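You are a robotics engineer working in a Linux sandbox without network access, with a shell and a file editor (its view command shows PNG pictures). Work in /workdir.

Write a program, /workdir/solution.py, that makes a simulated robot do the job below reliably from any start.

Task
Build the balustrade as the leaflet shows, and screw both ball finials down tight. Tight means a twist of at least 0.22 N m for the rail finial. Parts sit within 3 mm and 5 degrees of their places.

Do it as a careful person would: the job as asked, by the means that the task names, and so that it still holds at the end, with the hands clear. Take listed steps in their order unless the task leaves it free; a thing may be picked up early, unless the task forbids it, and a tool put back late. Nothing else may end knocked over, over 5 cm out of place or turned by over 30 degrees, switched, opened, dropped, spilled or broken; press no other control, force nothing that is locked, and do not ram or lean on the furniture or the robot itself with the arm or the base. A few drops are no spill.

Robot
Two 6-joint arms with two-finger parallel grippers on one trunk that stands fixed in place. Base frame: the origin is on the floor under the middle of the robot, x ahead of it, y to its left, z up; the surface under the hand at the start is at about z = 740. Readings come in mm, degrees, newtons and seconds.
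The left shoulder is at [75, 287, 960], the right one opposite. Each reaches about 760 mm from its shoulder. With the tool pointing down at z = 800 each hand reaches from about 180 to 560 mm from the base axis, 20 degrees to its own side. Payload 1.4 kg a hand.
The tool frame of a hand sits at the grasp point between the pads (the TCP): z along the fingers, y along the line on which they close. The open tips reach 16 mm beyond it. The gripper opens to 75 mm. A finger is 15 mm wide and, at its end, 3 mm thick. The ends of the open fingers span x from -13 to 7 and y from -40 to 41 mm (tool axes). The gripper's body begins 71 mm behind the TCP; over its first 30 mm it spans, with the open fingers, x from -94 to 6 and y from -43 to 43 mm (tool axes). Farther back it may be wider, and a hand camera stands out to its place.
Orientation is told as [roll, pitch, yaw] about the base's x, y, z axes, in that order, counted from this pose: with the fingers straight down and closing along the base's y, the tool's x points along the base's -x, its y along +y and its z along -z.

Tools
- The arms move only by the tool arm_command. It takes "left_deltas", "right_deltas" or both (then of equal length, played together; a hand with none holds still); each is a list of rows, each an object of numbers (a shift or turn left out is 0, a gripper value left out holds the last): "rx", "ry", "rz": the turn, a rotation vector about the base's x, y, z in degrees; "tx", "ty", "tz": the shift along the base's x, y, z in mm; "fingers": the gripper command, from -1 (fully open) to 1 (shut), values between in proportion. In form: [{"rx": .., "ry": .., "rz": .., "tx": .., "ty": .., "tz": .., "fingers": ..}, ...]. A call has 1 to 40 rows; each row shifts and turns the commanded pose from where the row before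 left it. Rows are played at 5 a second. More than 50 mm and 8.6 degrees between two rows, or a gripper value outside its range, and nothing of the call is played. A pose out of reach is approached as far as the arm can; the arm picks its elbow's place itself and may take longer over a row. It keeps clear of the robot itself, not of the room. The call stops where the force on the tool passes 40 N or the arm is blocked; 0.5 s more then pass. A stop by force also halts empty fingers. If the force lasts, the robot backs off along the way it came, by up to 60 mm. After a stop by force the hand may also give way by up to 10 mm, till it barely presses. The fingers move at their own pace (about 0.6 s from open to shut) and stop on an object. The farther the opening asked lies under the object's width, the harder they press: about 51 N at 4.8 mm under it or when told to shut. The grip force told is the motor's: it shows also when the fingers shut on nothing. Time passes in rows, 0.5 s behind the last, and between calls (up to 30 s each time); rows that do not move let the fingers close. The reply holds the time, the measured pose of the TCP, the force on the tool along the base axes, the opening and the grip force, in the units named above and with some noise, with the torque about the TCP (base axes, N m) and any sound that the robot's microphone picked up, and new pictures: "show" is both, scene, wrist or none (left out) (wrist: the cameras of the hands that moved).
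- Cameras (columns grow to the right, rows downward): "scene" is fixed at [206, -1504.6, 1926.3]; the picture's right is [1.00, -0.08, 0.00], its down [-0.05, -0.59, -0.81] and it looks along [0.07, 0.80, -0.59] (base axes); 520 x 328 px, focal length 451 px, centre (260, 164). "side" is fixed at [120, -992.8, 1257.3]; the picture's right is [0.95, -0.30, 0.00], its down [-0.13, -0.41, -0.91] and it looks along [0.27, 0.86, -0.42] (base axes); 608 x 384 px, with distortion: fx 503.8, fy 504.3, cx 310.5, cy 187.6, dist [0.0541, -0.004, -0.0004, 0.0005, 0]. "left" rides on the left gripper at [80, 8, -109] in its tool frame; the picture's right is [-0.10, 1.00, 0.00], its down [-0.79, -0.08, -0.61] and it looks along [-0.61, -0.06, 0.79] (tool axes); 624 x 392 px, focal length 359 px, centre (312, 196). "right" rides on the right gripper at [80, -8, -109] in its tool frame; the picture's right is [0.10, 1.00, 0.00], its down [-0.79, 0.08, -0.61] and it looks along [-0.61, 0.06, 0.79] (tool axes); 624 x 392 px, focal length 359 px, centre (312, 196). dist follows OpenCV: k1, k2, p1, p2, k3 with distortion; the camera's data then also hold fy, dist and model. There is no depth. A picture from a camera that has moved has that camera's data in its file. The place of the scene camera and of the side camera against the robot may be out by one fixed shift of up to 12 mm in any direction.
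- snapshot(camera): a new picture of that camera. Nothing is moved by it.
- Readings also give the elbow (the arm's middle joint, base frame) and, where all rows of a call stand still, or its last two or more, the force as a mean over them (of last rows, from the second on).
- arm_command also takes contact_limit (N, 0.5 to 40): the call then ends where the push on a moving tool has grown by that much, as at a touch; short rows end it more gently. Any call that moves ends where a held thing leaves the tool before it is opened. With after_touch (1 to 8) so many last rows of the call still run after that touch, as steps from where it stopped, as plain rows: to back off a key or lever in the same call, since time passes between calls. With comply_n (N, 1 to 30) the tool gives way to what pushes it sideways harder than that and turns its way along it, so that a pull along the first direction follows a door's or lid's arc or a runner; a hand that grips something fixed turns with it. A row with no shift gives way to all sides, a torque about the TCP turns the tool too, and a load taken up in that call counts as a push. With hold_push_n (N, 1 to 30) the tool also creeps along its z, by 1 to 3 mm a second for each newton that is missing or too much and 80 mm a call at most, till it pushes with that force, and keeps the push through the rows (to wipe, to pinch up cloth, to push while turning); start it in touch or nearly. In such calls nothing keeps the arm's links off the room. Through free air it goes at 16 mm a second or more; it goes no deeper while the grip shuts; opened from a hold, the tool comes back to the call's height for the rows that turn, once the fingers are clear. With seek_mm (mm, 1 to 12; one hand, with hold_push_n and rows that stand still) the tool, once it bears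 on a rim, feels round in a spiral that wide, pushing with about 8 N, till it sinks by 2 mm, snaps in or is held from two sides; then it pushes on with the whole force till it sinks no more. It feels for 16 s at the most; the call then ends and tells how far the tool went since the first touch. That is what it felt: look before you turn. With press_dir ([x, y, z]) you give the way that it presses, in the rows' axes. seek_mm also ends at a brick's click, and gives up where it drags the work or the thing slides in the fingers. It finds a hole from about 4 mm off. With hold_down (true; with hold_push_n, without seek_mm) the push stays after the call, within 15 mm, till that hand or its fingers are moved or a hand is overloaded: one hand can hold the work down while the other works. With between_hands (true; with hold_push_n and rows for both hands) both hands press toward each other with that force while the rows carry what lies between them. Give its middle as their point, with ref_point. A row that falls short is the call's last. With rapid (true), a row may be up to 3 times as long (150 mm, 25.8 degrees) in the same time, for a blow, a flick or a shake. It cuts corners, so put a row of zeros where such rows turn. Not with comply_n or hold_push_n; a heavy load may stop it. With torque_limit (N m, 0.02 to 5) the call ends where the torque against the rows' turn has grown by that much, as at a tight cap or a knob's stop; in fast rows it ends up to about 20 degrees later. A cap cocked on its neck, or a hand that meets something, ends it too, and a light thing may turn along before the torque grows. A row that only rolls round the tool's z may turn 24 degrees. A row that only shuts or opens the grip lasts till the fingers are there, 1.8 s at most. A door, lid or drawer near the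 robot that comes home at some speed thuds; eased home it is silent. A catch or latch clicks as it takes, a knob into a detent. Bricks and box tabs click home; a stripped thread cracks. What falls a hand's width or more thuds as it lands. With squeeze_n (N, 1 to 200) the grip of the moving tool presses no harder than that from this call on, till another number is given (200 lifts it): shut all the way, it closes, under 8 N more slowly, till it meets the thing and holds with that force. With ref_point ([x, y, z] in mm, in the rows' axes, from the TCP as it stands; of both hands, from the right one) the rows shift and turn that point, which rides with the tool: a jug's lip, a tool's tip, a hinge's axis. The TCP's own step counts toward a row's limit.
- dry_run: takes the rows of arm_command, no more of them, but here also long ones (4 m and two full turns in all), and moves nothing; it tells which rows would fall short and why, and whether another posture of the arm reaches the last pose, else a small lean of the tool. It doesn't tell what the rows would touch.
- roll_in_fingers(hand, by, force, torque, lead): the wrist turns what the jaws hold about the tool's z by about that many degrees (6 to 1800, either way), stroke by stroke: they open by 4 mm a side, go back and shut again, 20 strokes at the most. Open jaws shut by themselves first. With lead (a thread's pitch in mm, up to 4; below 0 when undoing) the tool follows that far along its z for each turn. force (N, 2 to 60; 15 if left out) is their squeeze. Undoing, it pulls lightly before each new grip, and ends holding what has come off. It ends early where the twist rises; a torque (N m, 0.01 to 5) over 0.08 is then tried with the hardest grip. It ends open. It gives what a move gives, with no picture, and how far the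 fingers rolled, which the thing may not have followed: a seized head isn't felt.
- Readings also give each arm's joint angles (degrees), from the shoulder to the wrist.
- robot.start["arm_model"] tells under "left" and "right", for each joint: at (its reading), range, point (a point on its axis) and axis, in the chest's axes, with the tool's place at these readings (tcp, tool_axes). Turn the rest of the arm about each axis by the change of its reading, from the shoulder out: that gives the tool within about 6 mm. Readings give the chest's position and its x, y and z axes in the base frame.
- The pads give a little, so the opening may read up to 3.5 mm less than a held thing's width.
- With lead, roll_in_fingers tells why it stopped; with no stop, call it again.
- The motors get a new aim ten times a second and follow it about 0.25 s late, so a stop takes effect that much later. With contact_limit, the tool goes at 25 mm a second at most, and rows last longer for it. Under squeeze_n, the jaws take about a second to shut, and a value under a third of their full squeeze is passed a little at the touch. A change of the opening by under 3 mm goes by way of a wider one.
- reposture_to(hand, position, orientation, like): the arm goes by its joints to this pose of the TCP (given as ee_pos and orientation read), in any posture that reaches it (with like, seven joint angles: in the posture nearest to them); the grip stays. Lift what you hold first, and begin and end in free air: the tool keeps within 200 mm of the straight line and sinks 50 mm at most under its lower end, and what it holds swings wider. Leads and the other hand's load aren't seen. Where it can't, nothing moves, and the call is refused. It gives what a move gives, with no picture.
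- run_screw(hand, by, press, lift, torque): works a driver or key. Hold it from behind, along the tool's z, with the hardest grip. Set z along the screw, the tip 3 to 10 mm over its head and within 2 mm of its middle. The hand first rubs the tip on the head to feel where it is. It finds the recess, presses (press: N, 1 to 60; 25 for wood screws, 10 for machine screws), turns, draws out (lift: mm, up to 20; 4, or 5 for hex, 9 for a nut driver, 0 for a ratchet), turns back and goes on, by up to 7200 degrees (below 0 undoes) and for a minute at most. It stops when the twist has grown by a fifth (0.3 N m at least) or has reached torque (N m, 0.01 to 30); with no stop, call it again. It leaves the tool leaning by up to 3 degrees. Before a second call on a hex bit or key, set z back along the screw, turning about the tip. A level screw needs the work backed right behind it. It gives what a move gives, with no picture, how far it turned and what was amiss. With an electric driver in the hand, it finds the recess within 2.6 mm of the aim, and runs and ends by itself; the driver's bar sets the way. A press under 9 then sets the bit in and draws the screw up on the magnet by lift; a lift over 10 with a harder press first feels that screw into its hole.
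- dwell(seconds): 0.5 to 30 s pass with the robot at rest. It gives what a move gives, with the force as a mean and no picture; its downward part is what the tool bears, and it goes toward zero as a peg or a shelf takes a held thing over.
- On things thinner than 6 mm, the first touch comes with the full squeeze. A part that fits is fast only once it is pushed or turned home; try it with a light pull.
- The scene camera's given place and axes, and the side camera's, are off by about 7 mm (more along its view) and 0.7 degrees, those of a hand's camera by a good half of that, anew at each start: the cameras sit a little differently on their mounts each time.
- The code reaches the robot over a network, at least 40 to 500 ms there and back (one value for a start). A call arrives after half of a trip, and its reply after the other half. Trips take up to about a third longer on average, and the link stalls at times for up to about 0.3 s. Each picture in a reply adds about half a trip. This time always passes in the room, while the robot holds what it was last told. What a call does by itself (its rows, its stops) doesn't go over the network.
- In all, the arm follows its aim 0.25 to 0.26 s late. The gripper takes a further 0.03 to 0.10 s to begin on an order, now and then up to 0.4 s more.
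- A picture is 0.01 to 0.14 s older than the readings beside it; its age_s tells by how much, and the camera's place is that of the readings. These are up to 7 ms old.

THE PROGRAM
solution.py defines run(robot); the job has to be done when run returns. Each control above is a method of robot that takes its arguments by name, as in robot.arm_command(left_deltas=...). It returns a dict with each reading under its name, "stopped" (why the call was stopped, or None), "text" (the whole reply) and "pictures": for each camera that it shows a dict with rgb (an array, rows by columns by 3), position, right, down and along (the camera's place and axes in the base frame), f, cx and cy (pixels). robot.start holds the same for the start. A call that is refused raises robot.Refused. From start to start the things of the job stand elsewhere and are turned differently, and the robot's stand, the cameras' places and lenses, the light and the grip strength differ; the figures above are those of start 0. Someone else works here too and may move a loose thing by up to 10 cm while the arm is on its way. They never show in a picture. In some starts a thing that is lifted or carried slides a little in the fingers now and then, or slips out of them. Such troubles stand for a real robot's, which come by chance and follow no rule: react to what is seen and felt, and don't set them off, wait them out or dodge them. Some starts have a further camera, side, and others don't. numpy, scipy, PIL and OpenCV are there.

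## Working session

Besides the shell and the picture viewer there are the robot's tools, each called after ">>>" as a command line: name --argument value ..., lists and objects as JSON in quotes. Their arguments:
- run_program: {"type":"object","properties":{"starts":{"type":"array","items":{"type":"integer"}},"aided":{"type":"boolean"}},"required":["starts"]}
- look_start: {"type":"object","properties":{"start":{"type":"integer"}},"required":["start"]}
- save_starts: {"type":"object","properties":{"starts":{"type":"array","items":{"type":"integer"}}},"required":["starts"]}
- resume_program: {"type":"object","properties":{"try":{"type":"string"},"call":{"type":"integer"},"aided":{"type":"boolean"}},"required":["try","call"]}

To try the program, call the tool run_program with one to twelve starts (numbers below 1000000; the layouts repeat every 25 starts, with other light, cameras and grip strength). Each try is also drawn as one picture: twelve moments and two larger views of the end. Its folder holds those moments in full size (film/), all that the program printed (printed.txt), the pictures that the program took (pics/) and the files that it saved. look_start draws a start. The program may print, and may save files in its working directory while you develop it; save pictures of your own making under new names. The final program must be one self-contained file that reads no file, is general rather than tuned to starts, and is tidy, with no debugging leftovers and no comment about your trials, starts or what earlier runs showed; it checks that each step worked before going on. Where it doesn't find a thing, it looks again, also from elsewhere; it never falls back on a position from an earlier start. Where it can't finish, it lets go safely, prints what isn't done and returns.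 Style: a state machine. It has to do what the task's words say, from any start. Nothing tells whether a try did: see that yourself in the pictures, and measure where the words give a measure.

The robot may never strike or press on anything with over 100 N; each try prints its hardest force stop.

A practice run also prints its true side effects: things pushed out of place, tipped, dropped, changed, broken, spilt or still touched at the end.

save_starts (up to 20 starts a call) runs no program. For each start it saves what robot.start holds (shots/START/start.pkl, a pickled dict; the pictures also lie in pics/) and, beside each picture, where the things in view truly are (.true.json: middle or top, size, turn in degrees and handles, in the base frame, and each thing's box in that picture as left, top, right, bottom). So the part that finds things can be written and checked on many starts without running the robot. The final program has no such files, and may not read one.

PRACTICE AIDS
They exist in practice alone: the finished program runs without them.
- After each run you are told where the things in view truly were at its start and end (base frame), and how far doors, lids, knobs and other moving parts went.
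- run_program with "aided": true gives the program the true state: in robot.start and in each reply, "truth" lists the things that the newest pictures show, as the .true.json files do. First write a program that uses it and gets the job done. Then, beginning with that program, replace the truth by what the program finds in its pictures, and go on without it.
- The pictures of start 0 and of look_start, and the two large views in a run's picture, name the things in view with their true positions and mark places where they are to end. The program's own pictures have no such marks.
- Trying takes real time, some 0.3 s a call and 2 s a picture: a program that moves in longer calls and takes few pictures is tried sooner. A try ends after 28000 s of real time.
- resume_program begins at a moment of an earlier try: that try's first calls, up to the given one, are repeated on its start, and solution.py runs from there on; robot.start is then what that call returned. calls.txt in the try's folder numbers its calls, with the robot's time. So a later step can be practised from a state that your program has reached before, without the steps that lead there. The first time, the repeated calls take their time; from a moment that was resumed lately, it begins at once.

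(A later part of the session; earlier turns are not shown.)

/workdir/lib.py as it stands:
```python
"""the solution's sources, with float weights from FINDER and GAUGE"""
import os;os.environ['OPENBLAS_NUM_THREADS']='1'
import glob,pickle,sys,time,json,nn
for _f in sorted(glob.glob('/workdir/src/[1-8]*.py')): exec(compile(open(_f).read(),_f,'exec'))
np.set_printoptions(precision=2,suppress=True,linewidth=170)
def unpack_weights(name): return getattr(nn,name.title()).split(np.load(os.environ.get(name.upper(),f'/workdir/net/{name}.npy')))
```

```bash
cd /workdir && cat src/85_job* src/78_hands* src/75_lookout*
```

```text
# ---------------------------------------------------------------- the state machine

class State(Enum):
    SURVEY = auto()
    TAKE_STOCK = auto()
    SEARCH = auto()
    PLACE_BASE = auto()
    CHOOSE = auto()
    PICK = auto()
    SET_DOWN = auto()
    FIT = auto()
    CHECK = auto()
    TIGHTEN = auto()
    RECOVER = auto()
    FINISH = auto()
    DONE = auto()


class Job:
    """Each state is the method of its name, and returns the next state."""

    PATIENCE = 60       # changes of state allowed between two finished seats
    MOST_PULLS = 20

    def __init__(self, robot):
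        self.robot, self.arms = robot, [Arm(robot, name) for name in SIDES]
        self.arms[0].other, self.arms[1].other = self.arms[1], self.arms[0]
        self.scene = Scene(self.arms)
        self.planner, self.towing, self.lookout = Planner(self.scene), Towing(self.scene), Lookout(self.scene)
        self.hands = Hands(self.scene, self.planner, self.lookout)
        self.state, self.patience = State.SURVEY, self.PATIENCE
        self.seat = self.move = None
        self.confirmed = None                           # the marks of the part that has just had a close look
        self.hint = np.array([350.0, 0, TABLE_Z])       # where to begin looking for what is missing
        self.searches = self.pulls = self.attempts = 0

    def advance(self):
        try:
            self.state = getattr(self, self.state.name.lower())()
        except (Trouble, self.robot.Refused) as trouble:
            print(f"Trouble: {trouble}.")
            self.state = State.RECOVER
        self.patience -= 1
        if self.patience < 0 and self.state is not State.DONE:
            self.state = State.FINISH

    def survey(self):
        for arm in self.arms:
            arm.anchor()
        self.lookout.survey()
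        return State.TAKE_STOCK

    def take_stock(self):
        scene = self.scene
        if not scene.base:
            return State.SEARCH
        for seat in scene.open_seats():
            if seat.tried and scene.is_in(seat):
                self.fill(seat)
        self.seat = next((seat for seat in scene.seats if seat.filled and not seat.finished), None)
        if self.seat:
            return State.TIGHTEN
        if not scene.open_seats():
            return State.FINISH
        if not scene.loose(scene.next_seat().kind) or (scene.missing() and self.searches < 6):
            return State.SEARCH
        awkward = self.towing.awkwardness(scene.base.pose[None])[0] > 0
        return State.PLACE_BASE if awkward and self.pulls < self.MOST_PULLS else State.CHOOSE

    def search(self):
        self.searches += 1
        self.patience += 1.5
        if not self.lookout.search(self.hint):
            self.scene.floor.searched[:] = False
            self.patience -= 20
        self.scene.fit_furniture()
        return State.TAKE_STOCK

    def place_base(self):
        self.pulls += 1
        self.hands.look_at_base(1)
        pull, blockers = self.towing.next_pull()
        self.patience = self.PATIENCE
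        if blockers:
            self.move = self.planner.removal(blockers[0], self.scene.base.footing())
            return State.PICK
        if not pull:
            return State.CHOOSE
        self.hands.tow(*pull)
        return State.TAKE_STOCK

    def choose(self):
        """Takes a close look at the next part, and then plans its move."""
        self.seat = self.scene.next_seat()
        for part in self.scene.loose(self.seat.kind):
            if set(part.marks) == self.confirmed:
                self.move = self.planner.route(part, self.seat)
                return State.PICK
        self.confirm(self.planner.part_for(self.seat))
        return State.TAKE_STOCK

    def confirm(self, part):
        """Looks whether a part is where it was, and from lower down as well if it has a right way up."""
        chart, before = self.scene.chart, self.scene.chart.pictures
        for mark, slope in product(part.marks, (65,) if part.shape.reversible or part.kind == "rail" else (35, 65)):
            if mark in chart.marks:
                self.lookout.inspect(chart.value(mark), slope)
        unseen = [mark for mark in part.marks if mark.seen <= before]
        for mark in unseen:
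            mark.credit -= 1.0
            self.lose_track(part.centre)
        if part.kind == "rail":
            self.scene.fit_furniture()
        self.confirmed = None if unseen else set(part.marks)

    def pick(self):
        if set(self.move.part.marks) != self.confirmed:
            self.confirm(self.move.part)
        if not self.confirmed:
            return State.TAKE_STOCK
        self.confirmed, self.attempts = None, 0
        self.hands.pick(self.move)
        return State.SET_DOWN if self.move.rest else State.FIT

    def set_down(self):
        self.hands.set_down(self.move)
        return State.TAKE_STOCK

    def fit(self):
        self.attempts += 1
        way = self.planner.way_in(self.move.arm, self.seat)
        if way is None or self.attempts > 5:
            self.move.arm.shunned.append(self.move.arm.build.solve(*hand_pose(self.move.part, self.move.grip)))
            return State.SET_DOWN
        return State.CHECK if self.hands.fit(self.move.arm, self.seat, *way, helped=self.attempts > 1) else State.FIT

    def look_at(self, seat):
        """Whether new pictures, from up to four sides, show the seat's part in its place."""
        scene, before = self.scene, self.scene.chart.pictures
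        for slope in (35, 55, 35, 65):
            for _, point, _ in scene.base.seated(seat).landmarks()[:1 + (seat.kind == "rail")]:
                self.lookout.inspect(point, slope, across=scene.base.axes[:, 0])
            if scene.is_in(seat, before):
                return True
        return False

    def fill(self, seat):
        seat.filled, self.patience = True, self.PATIENCE
        print(f"Step {seat.step}: the {seat.kind} is in place.")

    def check(self):
        if not self.look_at(self.seat):
            raise Trouble(f"the {self.seat.kind} is not seen to be in its seat")
        self.fill(self.seat)
        return State.TAKE_STOCK

    def tighten(self):
        if not self.scene.occupant(self.seat):
            self.look_at(self.seat)
        finial = self.scene.occupant(self.seat)
        if not finial:
            self.seat.filled = False
            raise Trouble("the finial is not on its stud")
        tight = self.hands.tighten(self.seat, finial)
        if not (self.look_at(self.seat) and tight):
            raise Trouble("the finial is not tight yet")
        self.seat.tight, self.patience = True, self.PATIENCE
        print(f"Step {self.seat.step}: the finial is tight.")
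        return State.TAKE_STOCK

    def lose_track(self, place):
        self.hint, self.searches = place, 0
        self.scene.floor.searched[:] = False

    def recover(self):
        self.confirmed = None
        self.scene.fit_furniture()
        mishaps = []
        for arm in (arm for arm in self.arms if not is_parked(arm)):
            if arm.held and not width_fits(arm.held.kind, arm.grip(SHUT)):
                self.lose_track(arm.pose()[0])
                self.scene.let_go(arm)
                arm.halted = True
            if arm.halted:
                mishaps.append(arm.pose()[0])
            arm.halted = False
            self.hands.withdraw(arm)
        for place in mishaps:
            self.lookout.overlook(place)
        if any(arm.held for arm in self.arms):
            return State.SET_DOWN if self.move.rest else State.FIT
        return State.TAKE_STOCK

    def finish(self):
        for arm in (arm for arm in self.arms if not is_parked(arm)):
            with suppress(Trouble, self.robot.Refused):
                self.hands.withdraw(arm)
                if arm.held:
                    self.hands.set_down(self.move)
                self.lookout.park(arm)
        for seat in self.scene.seats:
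            if not seat.finished:
                print(f"Not done: step {seat.step}, the {seat.kind} is not {'tight' if seat.filled else 'in place'}.")
        return State.DONE


def run(robot):
    job = Job(robot)
    while job.state is not State.DONE:
        job.advance()
# ---------------------------------------------------------------- handling parts

FULL_SQUEEZE, LIGHT_SQUEEZE = 200, 15
FOOT_FRICTION, HARDEST_PULL = 5.0, 20.0
TIGHT_ENOUGH = 0.32     # N m over the arm's own friction


def width_fits(kind, gap):
    return 0.7 * 2 * SHAPES[kind].radius - 3 < gap < 2 * SHAPES[kind].radius + 5


class Hands:
    """The skills; each raises Trouble where what it sees or feels is not as it should be."""

    def __init__(self, scene, planner, lookout):
        self.scene, self.planner, self.lookout = scene, planner, lookout

    def come_over(self, arm, place, axes, **options):
        self.lookout.engage(arm).travel(arm.build.solve(place, axes), self.scene.solids(), rest=1, **options)

    def pick(self, move):
        arm, scene, kind = move.arm, self.scene, move.part.kind
        place, axes = hand_pose(move.part, move.grip)
        out = way_out(move.part, place, axes, move.rise)
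        self.come_over(arm, place + out, axes, gap=move.part.opening, squeeze_n=FULL_SQUEEZE)
        view = self.lookout.look(arm)
        part = scene.refreshed(move.part)
        if not scene.fresh(part.marks) and view.bare_at(part.centre):
            raise Trouble(f"the {kind} is gone")
        if norm(part.centre - move.part.centre) > 6:
            raise Trouble(f"the {kind} has been moved")
        place, axes = hand_pose(part, move.grip)
        arm.slide(place + 20 * unit(out))
        if norm(arm.settle(place, axes, 20 * unit(out), 1.2)) > 5:
            raise Trouble(f"the fingers do not get round the {kind}")
        if not width_fits(kind, arm.grip(SHUT)):
            raise Trouble(f"the fingers have not closed on the {kind}")
        scene.take_up(arm, part)
        arm.weight = part.shape.weight
        arm.slide(place + move.rise * unit(out), step=10, rest=1)

    def study_load(self, arm, helped, spots=()):
        """Finds how the part sits in the fingers, with the other hand's camera if need be."""
        scene, marks = self.scene, arm.held.marks[arm.held.kind == "rod":]
        before = scene.chart.pictures
        for sliding in (1, 8, 8, 8) if arm.held.kind in LONG_KINDS else (1, 8):
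            scene.allow_sliding(arm, sliding)
            sight = self.lookout.look(arm).camera()[1][:, 2]
            if helped or not scene.fresh(marks):
                for spot in spots or [scene.chart.place(mark) for mark in marks]:
                    with suppress(NoWay):
                        self.lookout.inspect(spot, 45 if arm.held.kind == "rail" else 28, across=sight)
            if min(mark.seen for mark in marks) > before:
                break
        self.lookout.engage(arm)
        if not width_fits(arm.held.kind, arm.gap):
            raise Trouble(f"the {arm.held.kind} has left the fingers")
        held = arm.held = scene.refreshed(arm.held)
        if held.kind in ROUND_KINDS:
            axis = unit(marks[0].axis() * [1, 0, 1])
            axis *= np.sign(axis @ held.axes[:, 2]) if held.shape.reversible else 1
            if angle_between(axis, held.axes[:, 2]) > 18:
                held.axes = np.c_[np.cross(EY, axis), EY, axis]

    def release(self, arm, lands, height):
        """Lets go without strain in the arm, and rises off the part, at least as if to lift it to this height."""
        place, axes = arm.pose()
        out = way_out(lands, place, axes, height - (place + axes @ arm.held.centre)[2])
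        self.scene.let_go(arm, lands)
        arm.relax(fingers=fingers_for(lands.opening), rest=3)
        arm.slide(arm.aimed_pose()[0] + out, step=15)

    def set_down(self, move):
        arm = move.arm
        for _ in range(3):
            rest, drop = self.planner.way_down(move)
            place, planned = hand_pose(rest, arm.held)
            self.come_over(arm, place + LIFT * UP, planned)
            self.study_load(arm, False)
            place, axes = hand_pose(rest, arm.held)
            if norm(turn_vector(axes @ planned.T)) < 6:
                break
        arm.settle(place + (drop + 8) * UP, axes, 20 * UP, 2.0, tries=2)
        arm.slide(place + (drop or -1.5) * UP, step=3, rest=1)
        self.release(arm, rest, rest.centre[2] + LIFT)

    def fit(self, arm, seat, turned, drop, helped):
        """Puts the held part in its seat, letting go `drop` over it. False if the way in has to be planned anew."""
        scene = self.scene

        def pose(height):
            return hand_pose(scene.on_line(seat, height).turned(turned), arm.held)

        planned, before, seat.tried = pose(seat.hover), scene.chart.pictures, True
        self.come_over(arm, *planned)
        scene.loosen_base(0.5)
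        ends = (-POST_X, POST_X) if seat.kind == "rail" else (seat.x,)
        self.study_load(arm, helped or seat.kind in LONG_KINDS, [scene.base.point(x, seat.top + 20) for x in ends])
        if max(mark.seen for mark in scene.base_marks()) <= before:
            self.look_at_base(25)
            self.lookout.engage(arm)
        place, axes = pose(seat.hover)
        if norm(place - planned[0]) > 6 or norm(turn_vector(axes @ planned[1].T)) > 4:
            return False
        arm.settle(*pose(seat.entry + 4), 15 * UP, 0.8, tries=5)
        if seat.kind == "finial":
            self.start_thread(arm, *pose(seat.entry - 5))
        elif not self.lower(arm, pose, seat.entry - 10, seat.z + (drop or -1.5)):
            arm.relax()
            arm.slide(*pose(seat.hover), step=10)
            scene.loosen_base(1.5)
            raise Trouble(f"the {seat.kind} does not go in")
        self.release(arm, scene.on_line(seat, seat.z + THREAD_LENGTH * (seat.kind == "finial")), TABLE_Z + seat.hover)
        scene.loosen_base(1.0)
        return True

    def look_at_base(self, doubt):
        """Finds the base again, wherever near its old place it now stands."""
        scene, chart = self.scene, self.scene.chart
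        scene.loosen_base(doubt)
        try:
            for _ in range(6):
                self.lookout.inspect(scene.base.point(0, 110), 45, (300, 360), scene.base.axes[:, 0])
                if scene.base_shown() > 1:
                    return
                chart.seeking_base = True
            raise Trouble("the base is not to be seen")
        finally:
            chart.seeking_base = False
            chart.drop(*chart.of(*BASE_KINDS))

    def lower(self, arm, pose, first, last):
        """Goes down by stages, working the part loose where it catches. False if it does not get well in."""
        for stage, height in enumerate(np.linspace(first, last, 2 + int((first - last) / 25))):
            place, axes = pose(height)
            arm.slide(place, axes, step=8 if stage else 3.5, push=-0.5 * UP, rest=1)
            for radius in (2, 3.5, 5, None):
                if arm.pose()[0][2] < place[2] + 4:
                    break
                if radius is None:
                    return arm.pose()[0][2] < pose(first - 6)[0][2]
                self.wiggle(arm, place, axes, radius)
        return True

    @staticmethod
    def wiggle(arm, place, axes, radius):
        angles = np.arange(0, 450, 30)
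        swell = np.minimum(1, np.minimum(angles + 30, angles[-1] - angles) / 60)[:, None]
        twists = about(2, 0.3 * radius * swell[:, 0] * np.sin(np.radians(2 * angles)))
        circle = place + radius * swell * about(2, angles)[:, :, 0]
        arm.follow(arm.build.solve(circle, twists @ axes), push=-0.8 * radius * UP, rest=1)

    def start_thread(self, arm, place, axes):
        """Sets a finial on its stud, works it in and gives it a first turn."""
        centre, twists = place + axes @ arm.held.centre, about(2, -np.arange(4, 73, 4))
        with suppress(Stopped):
            arm.slide(place, axes, step=3, rest=1)
            self.wiggle(arm, place, axes, 2.5)
            arm.follow(arm.build.solve(centre + twists @ (place - centre), twists @ axes), push=-0.5 * UP, rest=1)

    def tighten(self, seat, finial):
        """Turns a finial down stroke by stroke until it stops. True once it has then stood up to a slow, firm twist."""
        lowest, gap = self.scene.base.point(seat.x, seat.z + finial.shape.holds[0]), finial.opening
        ball = lowest + max(finial.centre[2] - TABLE_Z - seat.z, 0) * UP
        arm, lean, azimuths = self.planner.orbit(lowest, gap)
        axes = tool_axes(azimuths, lean)
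        places = -axes @ [-2, 0, 3]
        self.come_over(arm, ball + places[0] + LIFT * UP, axes[0], gap=gap, squeeze_n=FULL_SQUEEZE)
        arm.settle(ball + places[0], axes[0], 20 * UP)
        idle = arm.follow(arm.build.solve(ball + places, axes)[1:], rest=2)[arm.name + "_moment"][2]
        turned, seated, tight = 0.0, False, False
        while not tight and turned < 1.6 * 360 * THREAD_LENGTH / THREAD_PITCH:
            arc = arm.build.solve(ball + places, axes)
            arm.follow(arc[np.abs(arc - arm.goal).max(1).argmin()::-1])
            if not width_fits("finial", arm.grip(SHUT)):
                raise Trouble("the fingers have not closed on the finial")
            if seated:
                twist = arm.follow(np.linspace(arc[0], arc[2], 8), rest=2)[arm.name + "_moment"][2] - idle
                seated, tight = False, twist > TIGHT_ENOUGH
            else:
                seated = self.resists(arm, arc[1:], idle)
            arm.relax(fingers=fingers_for(gap), rest=3)
            turned += azimuths[0] - azimuths[-1]
            ball[2] = max(lowest[2], ball[2] - THREAD_PITCH * (azimuths[0] - azimuths[-1]) / 360)
        arm.slide(arm.aimed_pose()[0] + LIFT * UP)
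        self.scene.marked(self.scene.on_line(seat, seat.z), None, 4.0, 0.5)
        self.scene.chart.drop(*finial.marks)
        return tight

    @staticmethod
    def resists(arm, arc, idle):
        try:
            return arm.follow(arc, rest=2, torque_limit=TIGHT_ENOUGH)[arm.name + "_moment"][2] - idle > TIGHT_ENOUGH
        except Stopped:
            return True

    def tow(self, arm, start, axes, end, pull):
        """Pulls the base by a post, held so lightly that it can turn in the fingers."""
        scene = self.scene
        self.come_over(arm, start + 110 * UP, axes, gap=50, squeeze_n=LIGHT_SQUEEZE)
        arm.slide(start + 20 * UP)
        arm.settle(start, axes, 20 * UP, 1.5, tries=3)
        if not 17 < arm.grip(SHUT) < 27:
            raise Trouble("the fingers have not closed on the post")
        way, extra = unit(np.r_[pull, 0]), np.zeros(3)
        try:
            for share in np.r_[np.linspace(0, 1, 2 + int(norm(pull) / 30))[1:], 1, 1, 1, 1]:
                goal, beam = start + share * np.r_[pull, 0], Base(towed(scene.base.pose, end, share * pull)).axes[:, 0]
                push = FOOT_FRICTION * (way + np.tanh(1.5 * way @ beam) * beam) + extra
                arm.slide(goal, step=6, push=push, rest=2)
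                miss = (goal - arm.pose()[0])[:2]
                extra[:2] += 0.8 * np.linalg.solve(arm.compliance()[:2, :2] + np.eye(2), miss)
                if norm(push) > HARDEST_PULL or (share == 1 and norm(miss) < 5):
                    break
            arm.relax(rest=1)
        finally:
            scene.move_base(towed(scene.base.pose, end, (arm.pose()[0] - start)[:2]))
        arm.open_to(50)
        arm.slide(arm.aimed_pose()[0] + 110 * UP)
        self.look_at_base(8)
        scene.fit_furniture()

    def withdraw(self, arm):
        """Opens an empty hand, and rises until hand and load are clear. A part stuck on the base is left there."""
        if not arm.held:
            arm.relax(fingers=fingers_for(arm.gap + 12), rest=3)
        for _ in range(9):
            (place, axes), height = arm.aimed_pose(), arm.pose()[0][2]
            higher = arm.build.solve(place + 25 * UP, axes)
            if joint_room(higher) < 0:
                break
            joints = np.array([arm.goal, higher])
            (room, room_higher), (play, play_higher) = arm.room(joints, self.scene.solids()), arm.room(joints, [])
            if play_higher < min(play, 10) or (room > 20 and (room_higher < 20 or height > TABLE_Z + STUD_TOP)):
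                break
            arm.slide(place + 25 * UP, rest=1)
            if arm.held and self.scene.on_axis(place + axes @ arm.held.centre) and arm.pose()[0][2] < height + 8:
                self.scene.let_go(arm)
                return self.withdraw(arm)


# ---------------------------------------------------------------- looking round

PARKED = np.array([70.0, -10, -10, -20, 0, 0])
SURVEY = np.array([[40.0, -10, 15, -10, 5, 0], [25, 0, 20, -25, -40, 105], [-10, 10, 5, -20, -30, 85],
                   [0, 0, 5, -15, 5, 10], [-65, 0, 20, -15, 40, -95], [-30, -5, 25, -35, 45, -100],
                   [-10, 25, -25, -15, 0, -105], [20, 20, -15, -10, 20, -105], [20, 30, -20, -10, 40, -80]])
# The space that things on the bench may fill, as long as nothing is known of them.
UNSEEN = [Solid(np.array([400.0, 0, 850]), (700, 1200, 105)), Solid(np.array([820.0, 0, 900]), (400, 1200, 110))]
LITTER = [Solid(np.array([400.0, 0, 770]), (700, 1200, 25))]    # the same for a small part that is not accounted for
PICTURE_SPOTS = ((-0.4, -0.22), (0, -0.28), (0.4, -0.22))     # clear of the fingers


def mirrored(joints, arm):
    return joints * np.where([1, 0, 0, 0, 1, 1], arm.build.side, 1)


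def is_parked(arm):
    return np.abs(arm.goal - mirrored(PARKED, arm)).max() < 1


class Lookout:
    """Takes the hand cameras to where they see what is asked."""

    def __init__(self, scene):
        self.scene, self.arms = scene, scene.arms
        self.recent = deque(maxlen=4)       # the last points looked at, and the direction of the camera from each

    def look(self, arm):
        return self.scene.absorb(arm.picture())

    def park(self, arm, solids=None):
        while not is_parked(arm):
            solids = solids or self.scene.solids()
            try:
                arm.travel(mirrored(PARKED, arm), solids)
            except NoWay:
                arm.retrace(solids)
        arm.trail.clear()

    def engage(self, arm):
        """Gets the other arm out of this one's way, unless it holds a part."""
        if not arm.other.held:
            self.park(arm.other)
        return arm

    def survey(self):
        views = []
        for arm in self.arms:
            self.park(arm, UNSEEN)
        for arm in self.arms:
            for joints in mirrored(SURVEY, arm):
                with suppress(Trouble):
                    arm.travel(joints, UNSEEN, 15, gap=0, rest=1)
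                    views.append(arm.picture())
            self.park(arm, UNSEEN)
        self.scene.calibrate(views)
        self.scene.fit_furniture()

    def inspect(self, point, slope=65, distances=(170, 230), across=0 * UP, wary=False):
        """A picture of a point by a free hand, from about this slope and, if that can be, across this direction."""
        solids = self.scene.solids() + self.scene.suspects() + ([] if self.scene.base else UNSEEN)
        avoided = solids + (UNSEEN if wary else LITTER if self.scene.missing() else [])
        parked = np.array([is_parked(arm) for arm in self.arms])
        for index in np.argsort(reach_to(point) + 120 * parked + RANDOM.normal(0, 25, 2)):
            arm = self.arms[index]
            if arm.held:
                continue
            self.engage(arm)
            for farther in (1, 1.6):
                joints, eyes = arm.viewpoints(point, farther * np.array(distances), PICTURE_SPOTS, avoided)
                if len(joints):
                    costs = (np.abs(joints - arm.goal).max(1) / 70 + self.hindrance(arm, point, eyes, slope, across)
                             + arm.aversion(joints) + RANDOM.exponential(0.4, len(joints)))
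                    for best in np.argsort(costs)[:3]:
                        with suppress(NoWay):
                            arm.travel(joints[best], solids, gap=0, rest=1)
                            self.recent.append((point, eyes[best] - point))
                            return self.look(arm)
        raise NoWay("no camera can be brought to look there")

    def overlook(self, place):
        """Looks down from a safe height, and from two sides, on a place where things may no longer be as they were."""
        for _ in range(2):
            with suppress(NoWay):
                self.inspect(place * FLAT + (TABLE_Z + 50) * UP, 55, (300, 360), wary=True)
        self.scene.fit_furniture()

    def hindrance(self, arm, point, eyes, slope, across):
        sights = unit(eyes - point)
        lines = np.linspace(point + 45 * sights, eyes, 16, axis=1)
        lines = np.concatenate([lines, np.full(lines.shape[:2] + (1,), 4.0)], -1)
        hidden = np.minimum(clearance(lines, self.scene.things() + ROBOT_BODY), arm.room_from_other(lines)) < 2
        repeated = sum(np.exp(-(angle_between(sights, sight) / 20) ** 2)
                       for earlier, sight in self.recent if norm(earlier - point) < 30)
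        return (4 * hidden + 2.5 * repeated + np.abs(90 - angle_between(sights, UP) - slope) / 15
                + 2.5 * (unit(sights * FLAT) @ unit(across * FLAT)) ** 2 + norm(eyes - point) / 150)

    def search(self, hint):
        """Looks at the place nearest to the hint where a part could lie unseen; False if there is none left."""
        places = self.scene.floor.hiding_places()
        places = places[reach_to(places).min(1) < 720]
        known = self.scene.things() + ROBOT_BODY + (self.scene.base.footing() if self.scene.base else [])
        places = places[clearance(np.c_[places, np.zeros(len(places))][:, None], known, 30) > 22]
        if not len(places):
            return False
        place = places[norm((places - hint) * FLAT).argmin()]
        with suppress(NoWay):
            self.inspect(place, 70, (260, 330))
        self.scene.floor.give_up_around(place)
        return True
```

View /workdir/v/t.png

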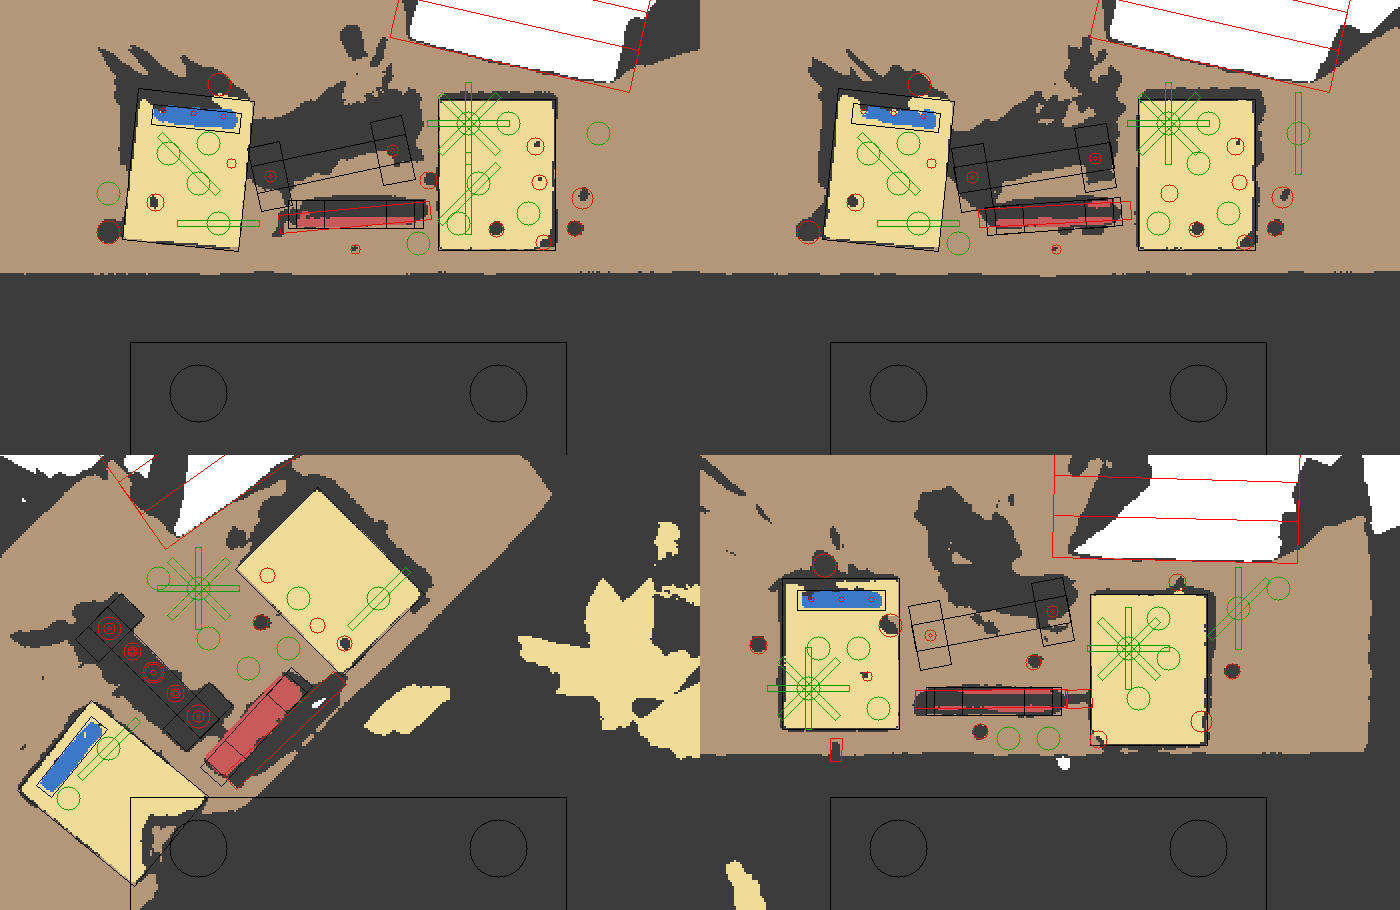

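```bash
cd /workdir && cat lab2.py && cat mk.sh && cat src/50_eye*
```

```text
"""lab2.py runs/NNN_startS ... : labels an aided run's pictures -> lab/NNN_startS.{ix,bin,pb,px.npy}, and lab/X.vw for evaluation"""
import label as LB,lib,pack
from lib import *
from scipy.optimize import least_squares
LB.Build,LB.FINGER_BALLS,LB.PALM_BALLS=Build,FINGER_BALLS,PALM_BALLS
def load(d):
    L,V=pickle.load(open(d+'/log.pkl','rb'));files={h:sorted(glob.glob(f'{d}/pics/*_{h}.png'),key=lambda f:int(os.path.basename(f).split('_')[0]))[1:] for h in SIDES};c={h:0 for h in SIDES}
    for v in V: v['file']=files[v['h']][c[v['h']]] if c[v['h']]<len(files[v['h']]) else None;c[v['h']]+=1
    for v in V: v['truth']=[t for t in v['truth'] or [] if t['name'] in LB.KIND]
    return L,[v for v in V if v['file'] and 'E' in v and v['truth']]
def feats(t):
    k,p=t['kind'],t['centre']
    if k=='base': return [(n,p+t['axes']@(o-104.5*UP)) for n,o in BASE_FEATURES]
    if k=='rail': return [('eye',p+t['axes']@[s,0,9]) for s in(-125,125)]
    if k=='rod': return [('tip',p+82*s*t['axis']) for s in(-1,1)]
    return [(k,p)]
def things_of(V,n):
    an=glob.glob(f'lab/0*_start{n%25}.fix')[0];first=pickle.load(open(an,'rb'))['things'][0];state=[dict(t) for t in first];raw=[None]*len(state);out=[]
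    for v in V:
        used=set();T=v['truth'];a=int(v['h']=='right')
        hands={h:(k,*(lambda p,A:(p+A@c,A@X))(*Build(SIDES[h],v['E'][int(h=='right')]).tool(v['j'] if h==v['h'] else v['oj']))) for h,(k,c,X) in v['held'].items()}
        for _,i,m in sorted([(norm(s['centre']-t['centre']),i,m) for i,s in enumerate(state) for m,t in enumerate(T) if s['kind']==LB.KIND[t['name']]]):
            if i in used or -1-m in used: continue
            used|={i,-1-m};t=T[m];s=state[i];key=(*t['centre'],t['tilt'],t['yaw'] if s['kind'] in('base','rail') else 0)
            if raw[i]==key or (norm(first[i]['centre']-t['centre'])<1.6 and s['kind'] not in('base','rail') and 'moved' not in s): raw[i]=key;continue
            raw[i]=key;o=LB.thing(t,s['key'],{});o['moved']=1;o['tilt']=t['tilt']
            held=[x for x in hands.values() if x[0]==o['kind'] and norm(x[1]-o['centre'])<45]
            if o['kind']=='rail' and t['tilt']>1: o['unsure']=t['tilt']
            elif o['kind'] not in('base','rail') and 1<t['tilt']<179:
                o['unsure']=t['tilt'];z=held[0][2][:,2] if held else None
                if z is not None and SHAPES[o['kind']].reversible and (z[2]>0)!=(t['tilt']<90): z=-z
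                if z is not None and abs(angle_between(z,UP)-t['tilt'])<8 and norm(z[:2])>.05: o['axis']=about(2,heading(z))@about(1,t['tilt'])@UP;del o['unsure'];o['weight']=.6
            state[i]=o
        th=[dict(s) for s in state]
        for i,s in enumerate(th):
            s['held']=next((h for h,x in hands.items() if x[0]==s['kind'] and norm(x[1]-s['centre'])<45),None);s['listed']=i in used
        for h,x in hands.items():
            if x[0]=='finial' and not any(s['held']==h for s in th) and not all(s['listed'] for s in th if s['kind']=='finial'):
                i=[i for i,s in enumerate(th) if s['kind']=='finial' and not s['listed']][0];state[i]['lost']=th[i]['lost']=1
        for i,s in enumerate(th):
            if s.get('lost') and not s['listed']:
                M=[m for m in v['marks'] if m[0]=='finial' and m[5]>.4 and all(norm(m[3]-u['centre'])>25 for u in th if u['kind']=='finial' and u['listed'])]
                s['gone']=not M
                if M: m=max(M,key=lambda m:(bool(m[1]),m[5]));s.update(centre=m[3].copy(),axis=hands[m[1]][2][:,2] if m[1] else squared_up(m[4]),weight=.15,held=m[1])
        out.append([s for s in th if not s.get('gone')])
    return out
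def matches(v,c,R,th,tol):
    Fs=[(k,p,t) for t in th for k,p in feats(t)];o=[]
    for k,ray,d,b,ax,se,q in v['S']:
        r=R@ray;cand=[(norm(np.cross(p-c,r)),p,t) for kk,p,t in Fs if kk==k and abs(np.log(norm(p-c)/d))<.2 and (p-c)@r>0]
        if cand and q>.5 and (m:=min(cand,key=lambda m:m[0]))[0]<tol: o.append((ray,m[1],np.hypot(.45,b*SPANS[k])*(3 if m[2]['held'] or 'unsure' in m[2] else 1),m[2],k,ax,b,se))
    return o
def process(d):
    n=int(d.split('start')[1]);L,V=load(d);Fu,_=LB.static_world(None,n);TH=things_of(V,n);last=max(i for i,v in enumerate(V) if v['state']=='SURVEY');poses=[]
    for i,v in enumerate(V):
        if i<last: v['E']=V[last]['E']
        poses.append(Build(SIDES[v['h']],v['E'][int(v['h']=='right')]).camera(v['j'],v['way']))
    G=np.zeros(6);move=lambda x,c,R,o:(turn(x[3:])@(c-o)+o+x[:3],turn(x[3:])@R);O=np.array([400,0,800.])
    for tol in(12,4):
        M=[(c,R@m[0],m[1],m[2]) for v,(c,R),th in zip(V,poses,TH) for m in matches(v,*move(G,c,R,O),th,tol)];c_,r_,p_,s_=map(np.array,zip(*M))
        G=least_squares(lambda x:(np.cross(p_-((c_-O)@turn(x[3:]).T+O+x[:3]),r_@turn(x[3:]).T)/s_[:,None]).ravel(),G,loss='soft_l1').x
    out=[];vw=[];X=[];final=[];AZ=np.arange(0,360,3.);score={};ident=lambda t:(t['key'],*t['centre'],t['unsure'])
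    for v,(c,R),th in zip(V,poses,TH):
        c,R=move(G,c,R,O);M=matches(v,c,R,th,5);x=np.zeros(6)
        if M:
            r_,p_,s_=(np.array([m[i] for m in M]) for i in range(3));x=least_squares(lambda x:np.r_[(np.cross(p_-c-x[:3],r_@(turn(x[3:])@R).T)/s_[:,None]).ravel(),x/[.6,.6,.5,.17,.17,.17]],x,loss='soft_l1').x;X.append(x)
        c,R=move(x,c,R,c);final.append((c,R,M))
        for t in th:
            if 'unsure' in t and t['kind'] in ROUND_KINDS and not t['held']:
                U=about(2,AZ)@about(1,t['unsure'])@UP
                for y in matches(v,c,R,[t],10):
                    d_=U@(R@y[5]);w=min(1,.04/y[6])**2;score[ident(t)]=score.get(ident(t),0)+w*(np.exp((abs(d_)-1)*8)+.3*y[7]*d_*(not SHAPES[t['kind']].reversible))
    for v,(c,R,M),th in zip(V,final,TH):
        vague=[]
        for t in th:
            if 'unsure' in t and ident(t) in score and not t['held'] and score[ident(t)].max()>1.2:
                t['axis']=about(2,AZ[score[ident(t)].argmax()])@about(1,t.pop('unsure'))@UP;t['weight']=.6
        for t in th:
            if 'unsure' in t:
                tl=t['unsure'];best=None
                def with_(a): return dict(t,axes=t['axes']@about(1,-tl*2*a)) if t['kind']=='rail' else dict(t,axis=about(2,a)@about(1,tl)@UP)
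                for a in((0,1) if t['kind']=='rail' else range(0,360,6)):
                    u=with_(a);m=matches(v,c,R,[u],12);sc=sum(1-norm(np.cross(y[1]-c,R@y[0]))/12+(0 if t['kind']=='rail' else abs(R@y[5]@u['axis'])+.05*(R@y[5]@u['axis'])) for y in m)
                    if m and(best is None or sc>best[0]): best=sc,u
                if best: t.update(best[1]);t['weight']=.4
                elif t['kind'] in ROUND_KINDS and min(tl,180-tl)<8: t['axis']=UP*(1 if tl<90 else -1);t['weight']=.6
                else: t['weight']=0.;vague+=[np.r_[(p-c)@R,40] for k,p in feats(t)]
        ids,T=LB.render(v,c,R,v['E'],Fu,th);by={t['key']:t for t in th};T[:,7]*=(1 if len(M)>1 else .6)
        base=[t for t in th if t['kind']=='base'][0];focus=np.array([(6 if by[k]['held'] else 2.5 if by[k].get('moved') and by[k]['kind']!='base' else 1) for k in (T[:,8]//10).astype(int)],float)
        out.append(dict(jpg=cv2.imencode('.jpg',cv2.imread(v['file']),[cv2.IMWRITE_JPEG_QUALITY,96,cv2.IMWRITE_JPEG_SAMPLING_FACTOR,cv2.IMWRITE_JPEG_SAMPLING_FACTOR_444])[1],ids=cv2.imencode('.png',ids)[1],T=T,area=np.bincount(ids.ravel(),minlength=128)[32:32+len(T)],up=R[2],focus=focus,vague=vague,loose=.01,
            role=[('own' if by[k]['held']==v['h'] else 'helped' if by[k]['held'] else 'seated' if by[k]['kind']!='base' and by[k].get('moved') and norm((by[k]['centre']-base['centre'])@base['axes']*[0,1,0])<8 and norm(by[k]['centre']-base['centre'])<190 else 'moved' if by[k].get('moved') and by[k]['kind']!='base' else 'still') for k in (T[:,8]//10).astype(int)],call=v['call'],file=v['file']))
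    print(d,len(V),'gauge',G.round(1),'per view',np.std(X,0).round(2),flush=True);pack.pack('lab/'+d.split('/')[1],out)
if __name__=='__main__':
    for d in sys.argv[1:]: process(d.rstrip('/'))
#!/bin/bash
# mk.sh runs... : labels and patches
cd /workdir
for d in "$@"; do python3 lab2.py $d && HARD=1 python3 patch.py lab/$(basename $d).ix; done
# ---------------------------------------------------------------- finding things in a picture

SURFACES = ("other", "table", "board", "rest", "holder", "leaflet", "frame")
# What can be sighted, with the half size (mm) to which its crop is scaled. A tip is a rod's end, an eye a rail's hole.
SPANS = {"cover": 26, "sleeve": 25, "cup": 24, "bead": 21, "urn": 31, "collar": 19, "finial": 24,
         "tip": 15, "stud": 14, "shoulder": 20, "hole": 14, "eye": 21}
SHEET, SHEET_FOCAL = (368, 544), 359.4     # the finder sees each picture in stereographic projection


@dataclass(eq=False)
class Sighting:
    """A round part's middle, or a feature of a rod, the base or the rail, in the camera's axes."""
    kind: str
    ray: np.ndarray
    distance: float
    blur: float         # likely error, as a share of the thing's span
    axis: np.ndarray
    sense: float        # how surely the axis points to the part's top
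    quality: float


def fold(x, n=2):
    count, rows, columns, _ = x.shape
    cells = x.reshape(count, rows // n, n, columns // n, n, -1).swapaxes(2, 3)
    return cells.reshape(count, rows // n, columns // n, -1)


def unfold(x):
    count, rows, columns, _ = x.shape
    return x.reshape(count, rows, columns, 2, 2, -1).swapaxes(2, 3).reshape(count, 2 * rows, 2 * columns, -1)


def encode(pictures, n):
    """Log brightness and coarser hue, in cells of n x n pixels."""
    light = np.log(pictures + np.float32(12)) - np.float32(4.5)
    grey = fold(light @ np.full((3, 1), 1 / 3, np.float32), n)
    hue = fold(light) @ np.tile(np.float32([[2.5, -3], [0, 6], [-2.5, -3]]) / 4, (4, 1)) - np.float32([0.8, 0])
    return np.concatenate([3 * grey - 2.3 * grey.mean(3, keepdims=True), fold(hue, n // 2)], 3)


def softmax(x):
    odds = np.exp(x - x.max(-1, keepdims=True))
    return odds / odds.sum(-1, keepdims=True)


def sheet_grid(step):
    rows, columns = (np.arange((step - 1) / 2, size, step) - (size - 1) / 2 for size in SHEET)
    return np.stack(np.meshgrid(columns, rows), -1)


def sheet_rays(spots):
    spots = spots / (2 * SHEET_FOCAL)
    return unit(np.concatenate([2 * spots, 1 - np.sum(spots ** 2, -1, keepdims=True)], -1))


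def unpack_weights(name):
    """A net's layers by name: weights (taps, inputs, outputs) and biases."""
    data, layers, at = lzma.decompress(base64.b85decode("".join(WEIGHTS[name].split()))), {}, 0
    while at < len(data):
        label, *shape, step = struct.unpack_from("<8s3Hf", data, at)
        biases = np.frombuffer(data, np.float32, shape[2], at + 18)
        steps = np.frombuffer(data, np.int8, np.prod(shape), at + 18 + biases.nbytes)
        layers[label.decode().strip()] = steps.reshape(shape) * np.float32(step), biases
        at += 18 + biases.nbytes + steps.nbytes
    return layers


class Net:
    def __init__(self, name):
        self.layers = unpack_weights(name)

    def layer(self, name, x, stretch=1):
        weights, bias = self.layers[name]
        if len(weights) == 1:
            return x @ weights[0] + bias
        _, rows, columns, _ = x.shape
        x = np.pad(x, ((0, 0), (stretch, stretch), (stretch, stretch), (0, 0)))
        return sum((x[:, tap // 3 * stretch:, tap % 3 * stretch:][:, :rows, :columns] @ weights[tap]
                    for tap in range(9)), bias)

    def rectified(self, name, x, stretch=1):
        return self.layer(name, np.maximum(x, 0), stretch)

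    def block(self, name, x, stretch=1):
        return x + self.rectified(name + "2", self.rectified(name + "1", x, stretch), stretch)


class Finder(Net):
    """For each cell of 4 x 4 pixels: what it shows, and the middle and size of the thing that it belongs to."""

    def __call__(self, picture):
        fine = self.block("a", self.layer("stem", encode(picture[None], 4)))
        middle = self.block("b", self.layer("down1", fold(fine)))
        coarse = self.block("d", self.block("c", self.layer("down2", fold(middle))), 2)
        middle = self.block("e", middle + unfold(self.layer("up2", coarse)))
        answer = self.layer("out", self.block("f", fine + unfold(self.layer("up1", middle))))[0]
        return softmax(answer[..., :13]), 16 * answer[..., 13:15], 24 * np.exp(answer[..., 15])


class Gauge(Net):
    """For each crop of 48 x 48 pixels: kind, shift of the middle, blur, size and axis of the thing in it."""

    def __call__(self, crops):
        x = self.rectified("a", self.layer("stem", encode(crops, 2)))
        x = self.block("c", self.layer("down2", fold(self.block("b", self.rectified("down1", fold(x))))))
        x = self.block("d", self.layer("gather", fold(self.rectified("down3", fold(x)), 3)))
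        x = self.layer("out", x)[:, 0, 0]
        return (softmax(x[:, :13]), 0.2 * x[:, 13:15], 0.05 * np.exp(np.clip(x[:, 15], -2, 3)), 0.2 * x[:, 16],
                0.5 * x[:, 17:23][:, [[0, 3, 4], [3, 1, 5], [4, 5, 2]]], 0.5 * x[:, 23:26])


class Eye:
    """The finder proposes things; the gauge homes in on each, in crops that stand upright."""

    def __init__(self):
        self.finder, self.gauge = Finder("finder"), Gauge("gauge")
        rays = sheet_rays(sheet_grid(1))
        self.tangents = (rays[..., :2] / rays[..., 2:]).astype(np.float32)

    def candidates(self, view):
        """Rays and angular sizes of likely things. The view keeps the map of surfaces."""
        source = self.tangents * np.float32(view.focal) + view.lens()[:2, 2].astype(np.float32)
        odds, shifts, sizes = self.finder(cv2.remap(view.rgb, source, None, cv2.INTER_LINEAR))
        rays = unit(np.dstack([*np.meshgrid(*(np.arange(n // 4) for n in view.rgb.shape[1::-1])),
                               np.ones(np.array(view.rgb.shape[:2]) // 4)]) @ np.linalg.inv(view.lens(4)).T)
        cells = (2 * SHEET_FOCAL * rays[..., :2] / (1 + rays[..., 2:]) + np.array(SHEET[::-1]) / 2) / 4 - 0.5
        view.surfaces = cv2.remap(odds, cells.astype(np.float32), None, cv2.INTER_LINEAR,
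                                  borderMode=cv2.BORDER_REPLICATE)[..., :len(SURFACES)]
        shares = odds[..., len(SURFACES):].sum(2)
        voters = shares > 0.3
        spots, sizes, shares = (sheet_grid(4) + shifts)[voters], sizes[voters], shares[voters]
        groups, found = cKDTree(spots).query_ball_point(spots, 2 + 0.35 * sizes), []
        free = np.ones(len(spots), bool)
        for first in np.argsort([-shares[group].sum() for group in groups]):
            group = groups[first]
            if free[first] and shares[group].sum() > 1 + sizes[first] ** 2 / 400:
                spot, size = np.average(spots[group], 0, shares[group]), np.median(sizes[group])
                free &= norm(spots - spot) > 0.7 * size
                ray = sheet_rays(spot)
                found.append((ray, size * (1 + ray[2]) / (2 * SHEET_FOCAL)))
        return found[:40]

    def measure(self, view, rays, sizes, up, mirror):
        """One pass of the gauge; all that it tells is turned into the camera's axes."""
        right = unit(np.cross(1e-4 * EX - up, rays))
        frames = np.stack([mirror * right, np.cross(rays, right), rays], 2)
        crops = []
        for frame, pitch in zip(frames, sizes / 34):
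            warp = view.lens() @ frame @ [[pitch, 0, -47.5 * pitch], [0, pitch, -47.5 * pitch], [0, 0, 1]]
            crop = cv2.warpPerspective(view.rgb, warp, (96, 96), flags=cv2.WARP_INVERSE_MAP | cv2.INTER_LINEAR)
            crops.append(cv2.GaussianBlur(cv2.resize(crop, (48, 48), interpolation=cv2.INTER_AREA), (3, 3), 0.4))
        odds, shifts, blurs, growth, spreads, tops = self.gauge(np.array(crops))
        rays = unit(apply(frames, np.c_[shifts * sizes[:, None], np.ones(len(rays))]))
        sizes = sizes * np.exp(np.clip(growth, -0.5, 0.5))
        return rays, sizes, odds, blurs, frames @ spreads @ inverse(frames), apply(frames, tops)

    def read(self, view, up, expected=()):
        """The sightings in a view; `expected` adds candidates where things are thought to be."""
        candidates = self.candidates(view) + list(expected)
        if not candidates:
            return []
        rays, sizes = map(np.array, zip(*candidates))
        for mirror in (1, -1):
            rays, sizes, odds, *_ = self.measure(view, rays, sizes, up, mirror)
            keep = []
            for i in np.argsort(odds[:, 0]):
                if odds[i, 0] < 0.9 and all(norm(rays[keep] - rays[i]) > 0.15 * sizes[i]):
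                    keep.append(i)
            if not keep:
                return []
            rays, sizes = rays[keep], sizes[keep]
        passes = [self.measure(view, rays, sizes, up, mirror) for mirror in (1, -1)]
        found = []
        for before, ray, size, odds, blur, spread, top in zip(rays, *(np.mean(pair, 0) for pair in zip(*passes))):
            kind = list(SPANS)[odds[1:].argmax()]
            blur = np.hypot(blur, norm(ray - before) / size / 2)
            axis = np.linalg.eigh(spread)[1][:, 2]
            quality = odds[1:].max() * min(1.0, 0.07 / blur) * min(1.0, size * view.focal / 12)
            found.append(Sighting(kind, unit(ray), SPANS[kind] / size, blur,
                                  axis * np.copysign(1, axis @ top), abs(axis @ top), quality))
        found.sort(key=lambda sighting: -sighting.quality)
        return [s for i, s in enumerate(found) if s.quality > 0.3 and view.shows(s.ray, -5) and not any(
            norm(s.ray - better.ray) * s.distance < (0.6 if better.kind == s.kind else 0.2) * SPANS[s.kind]
            for better in found[:i])]
```

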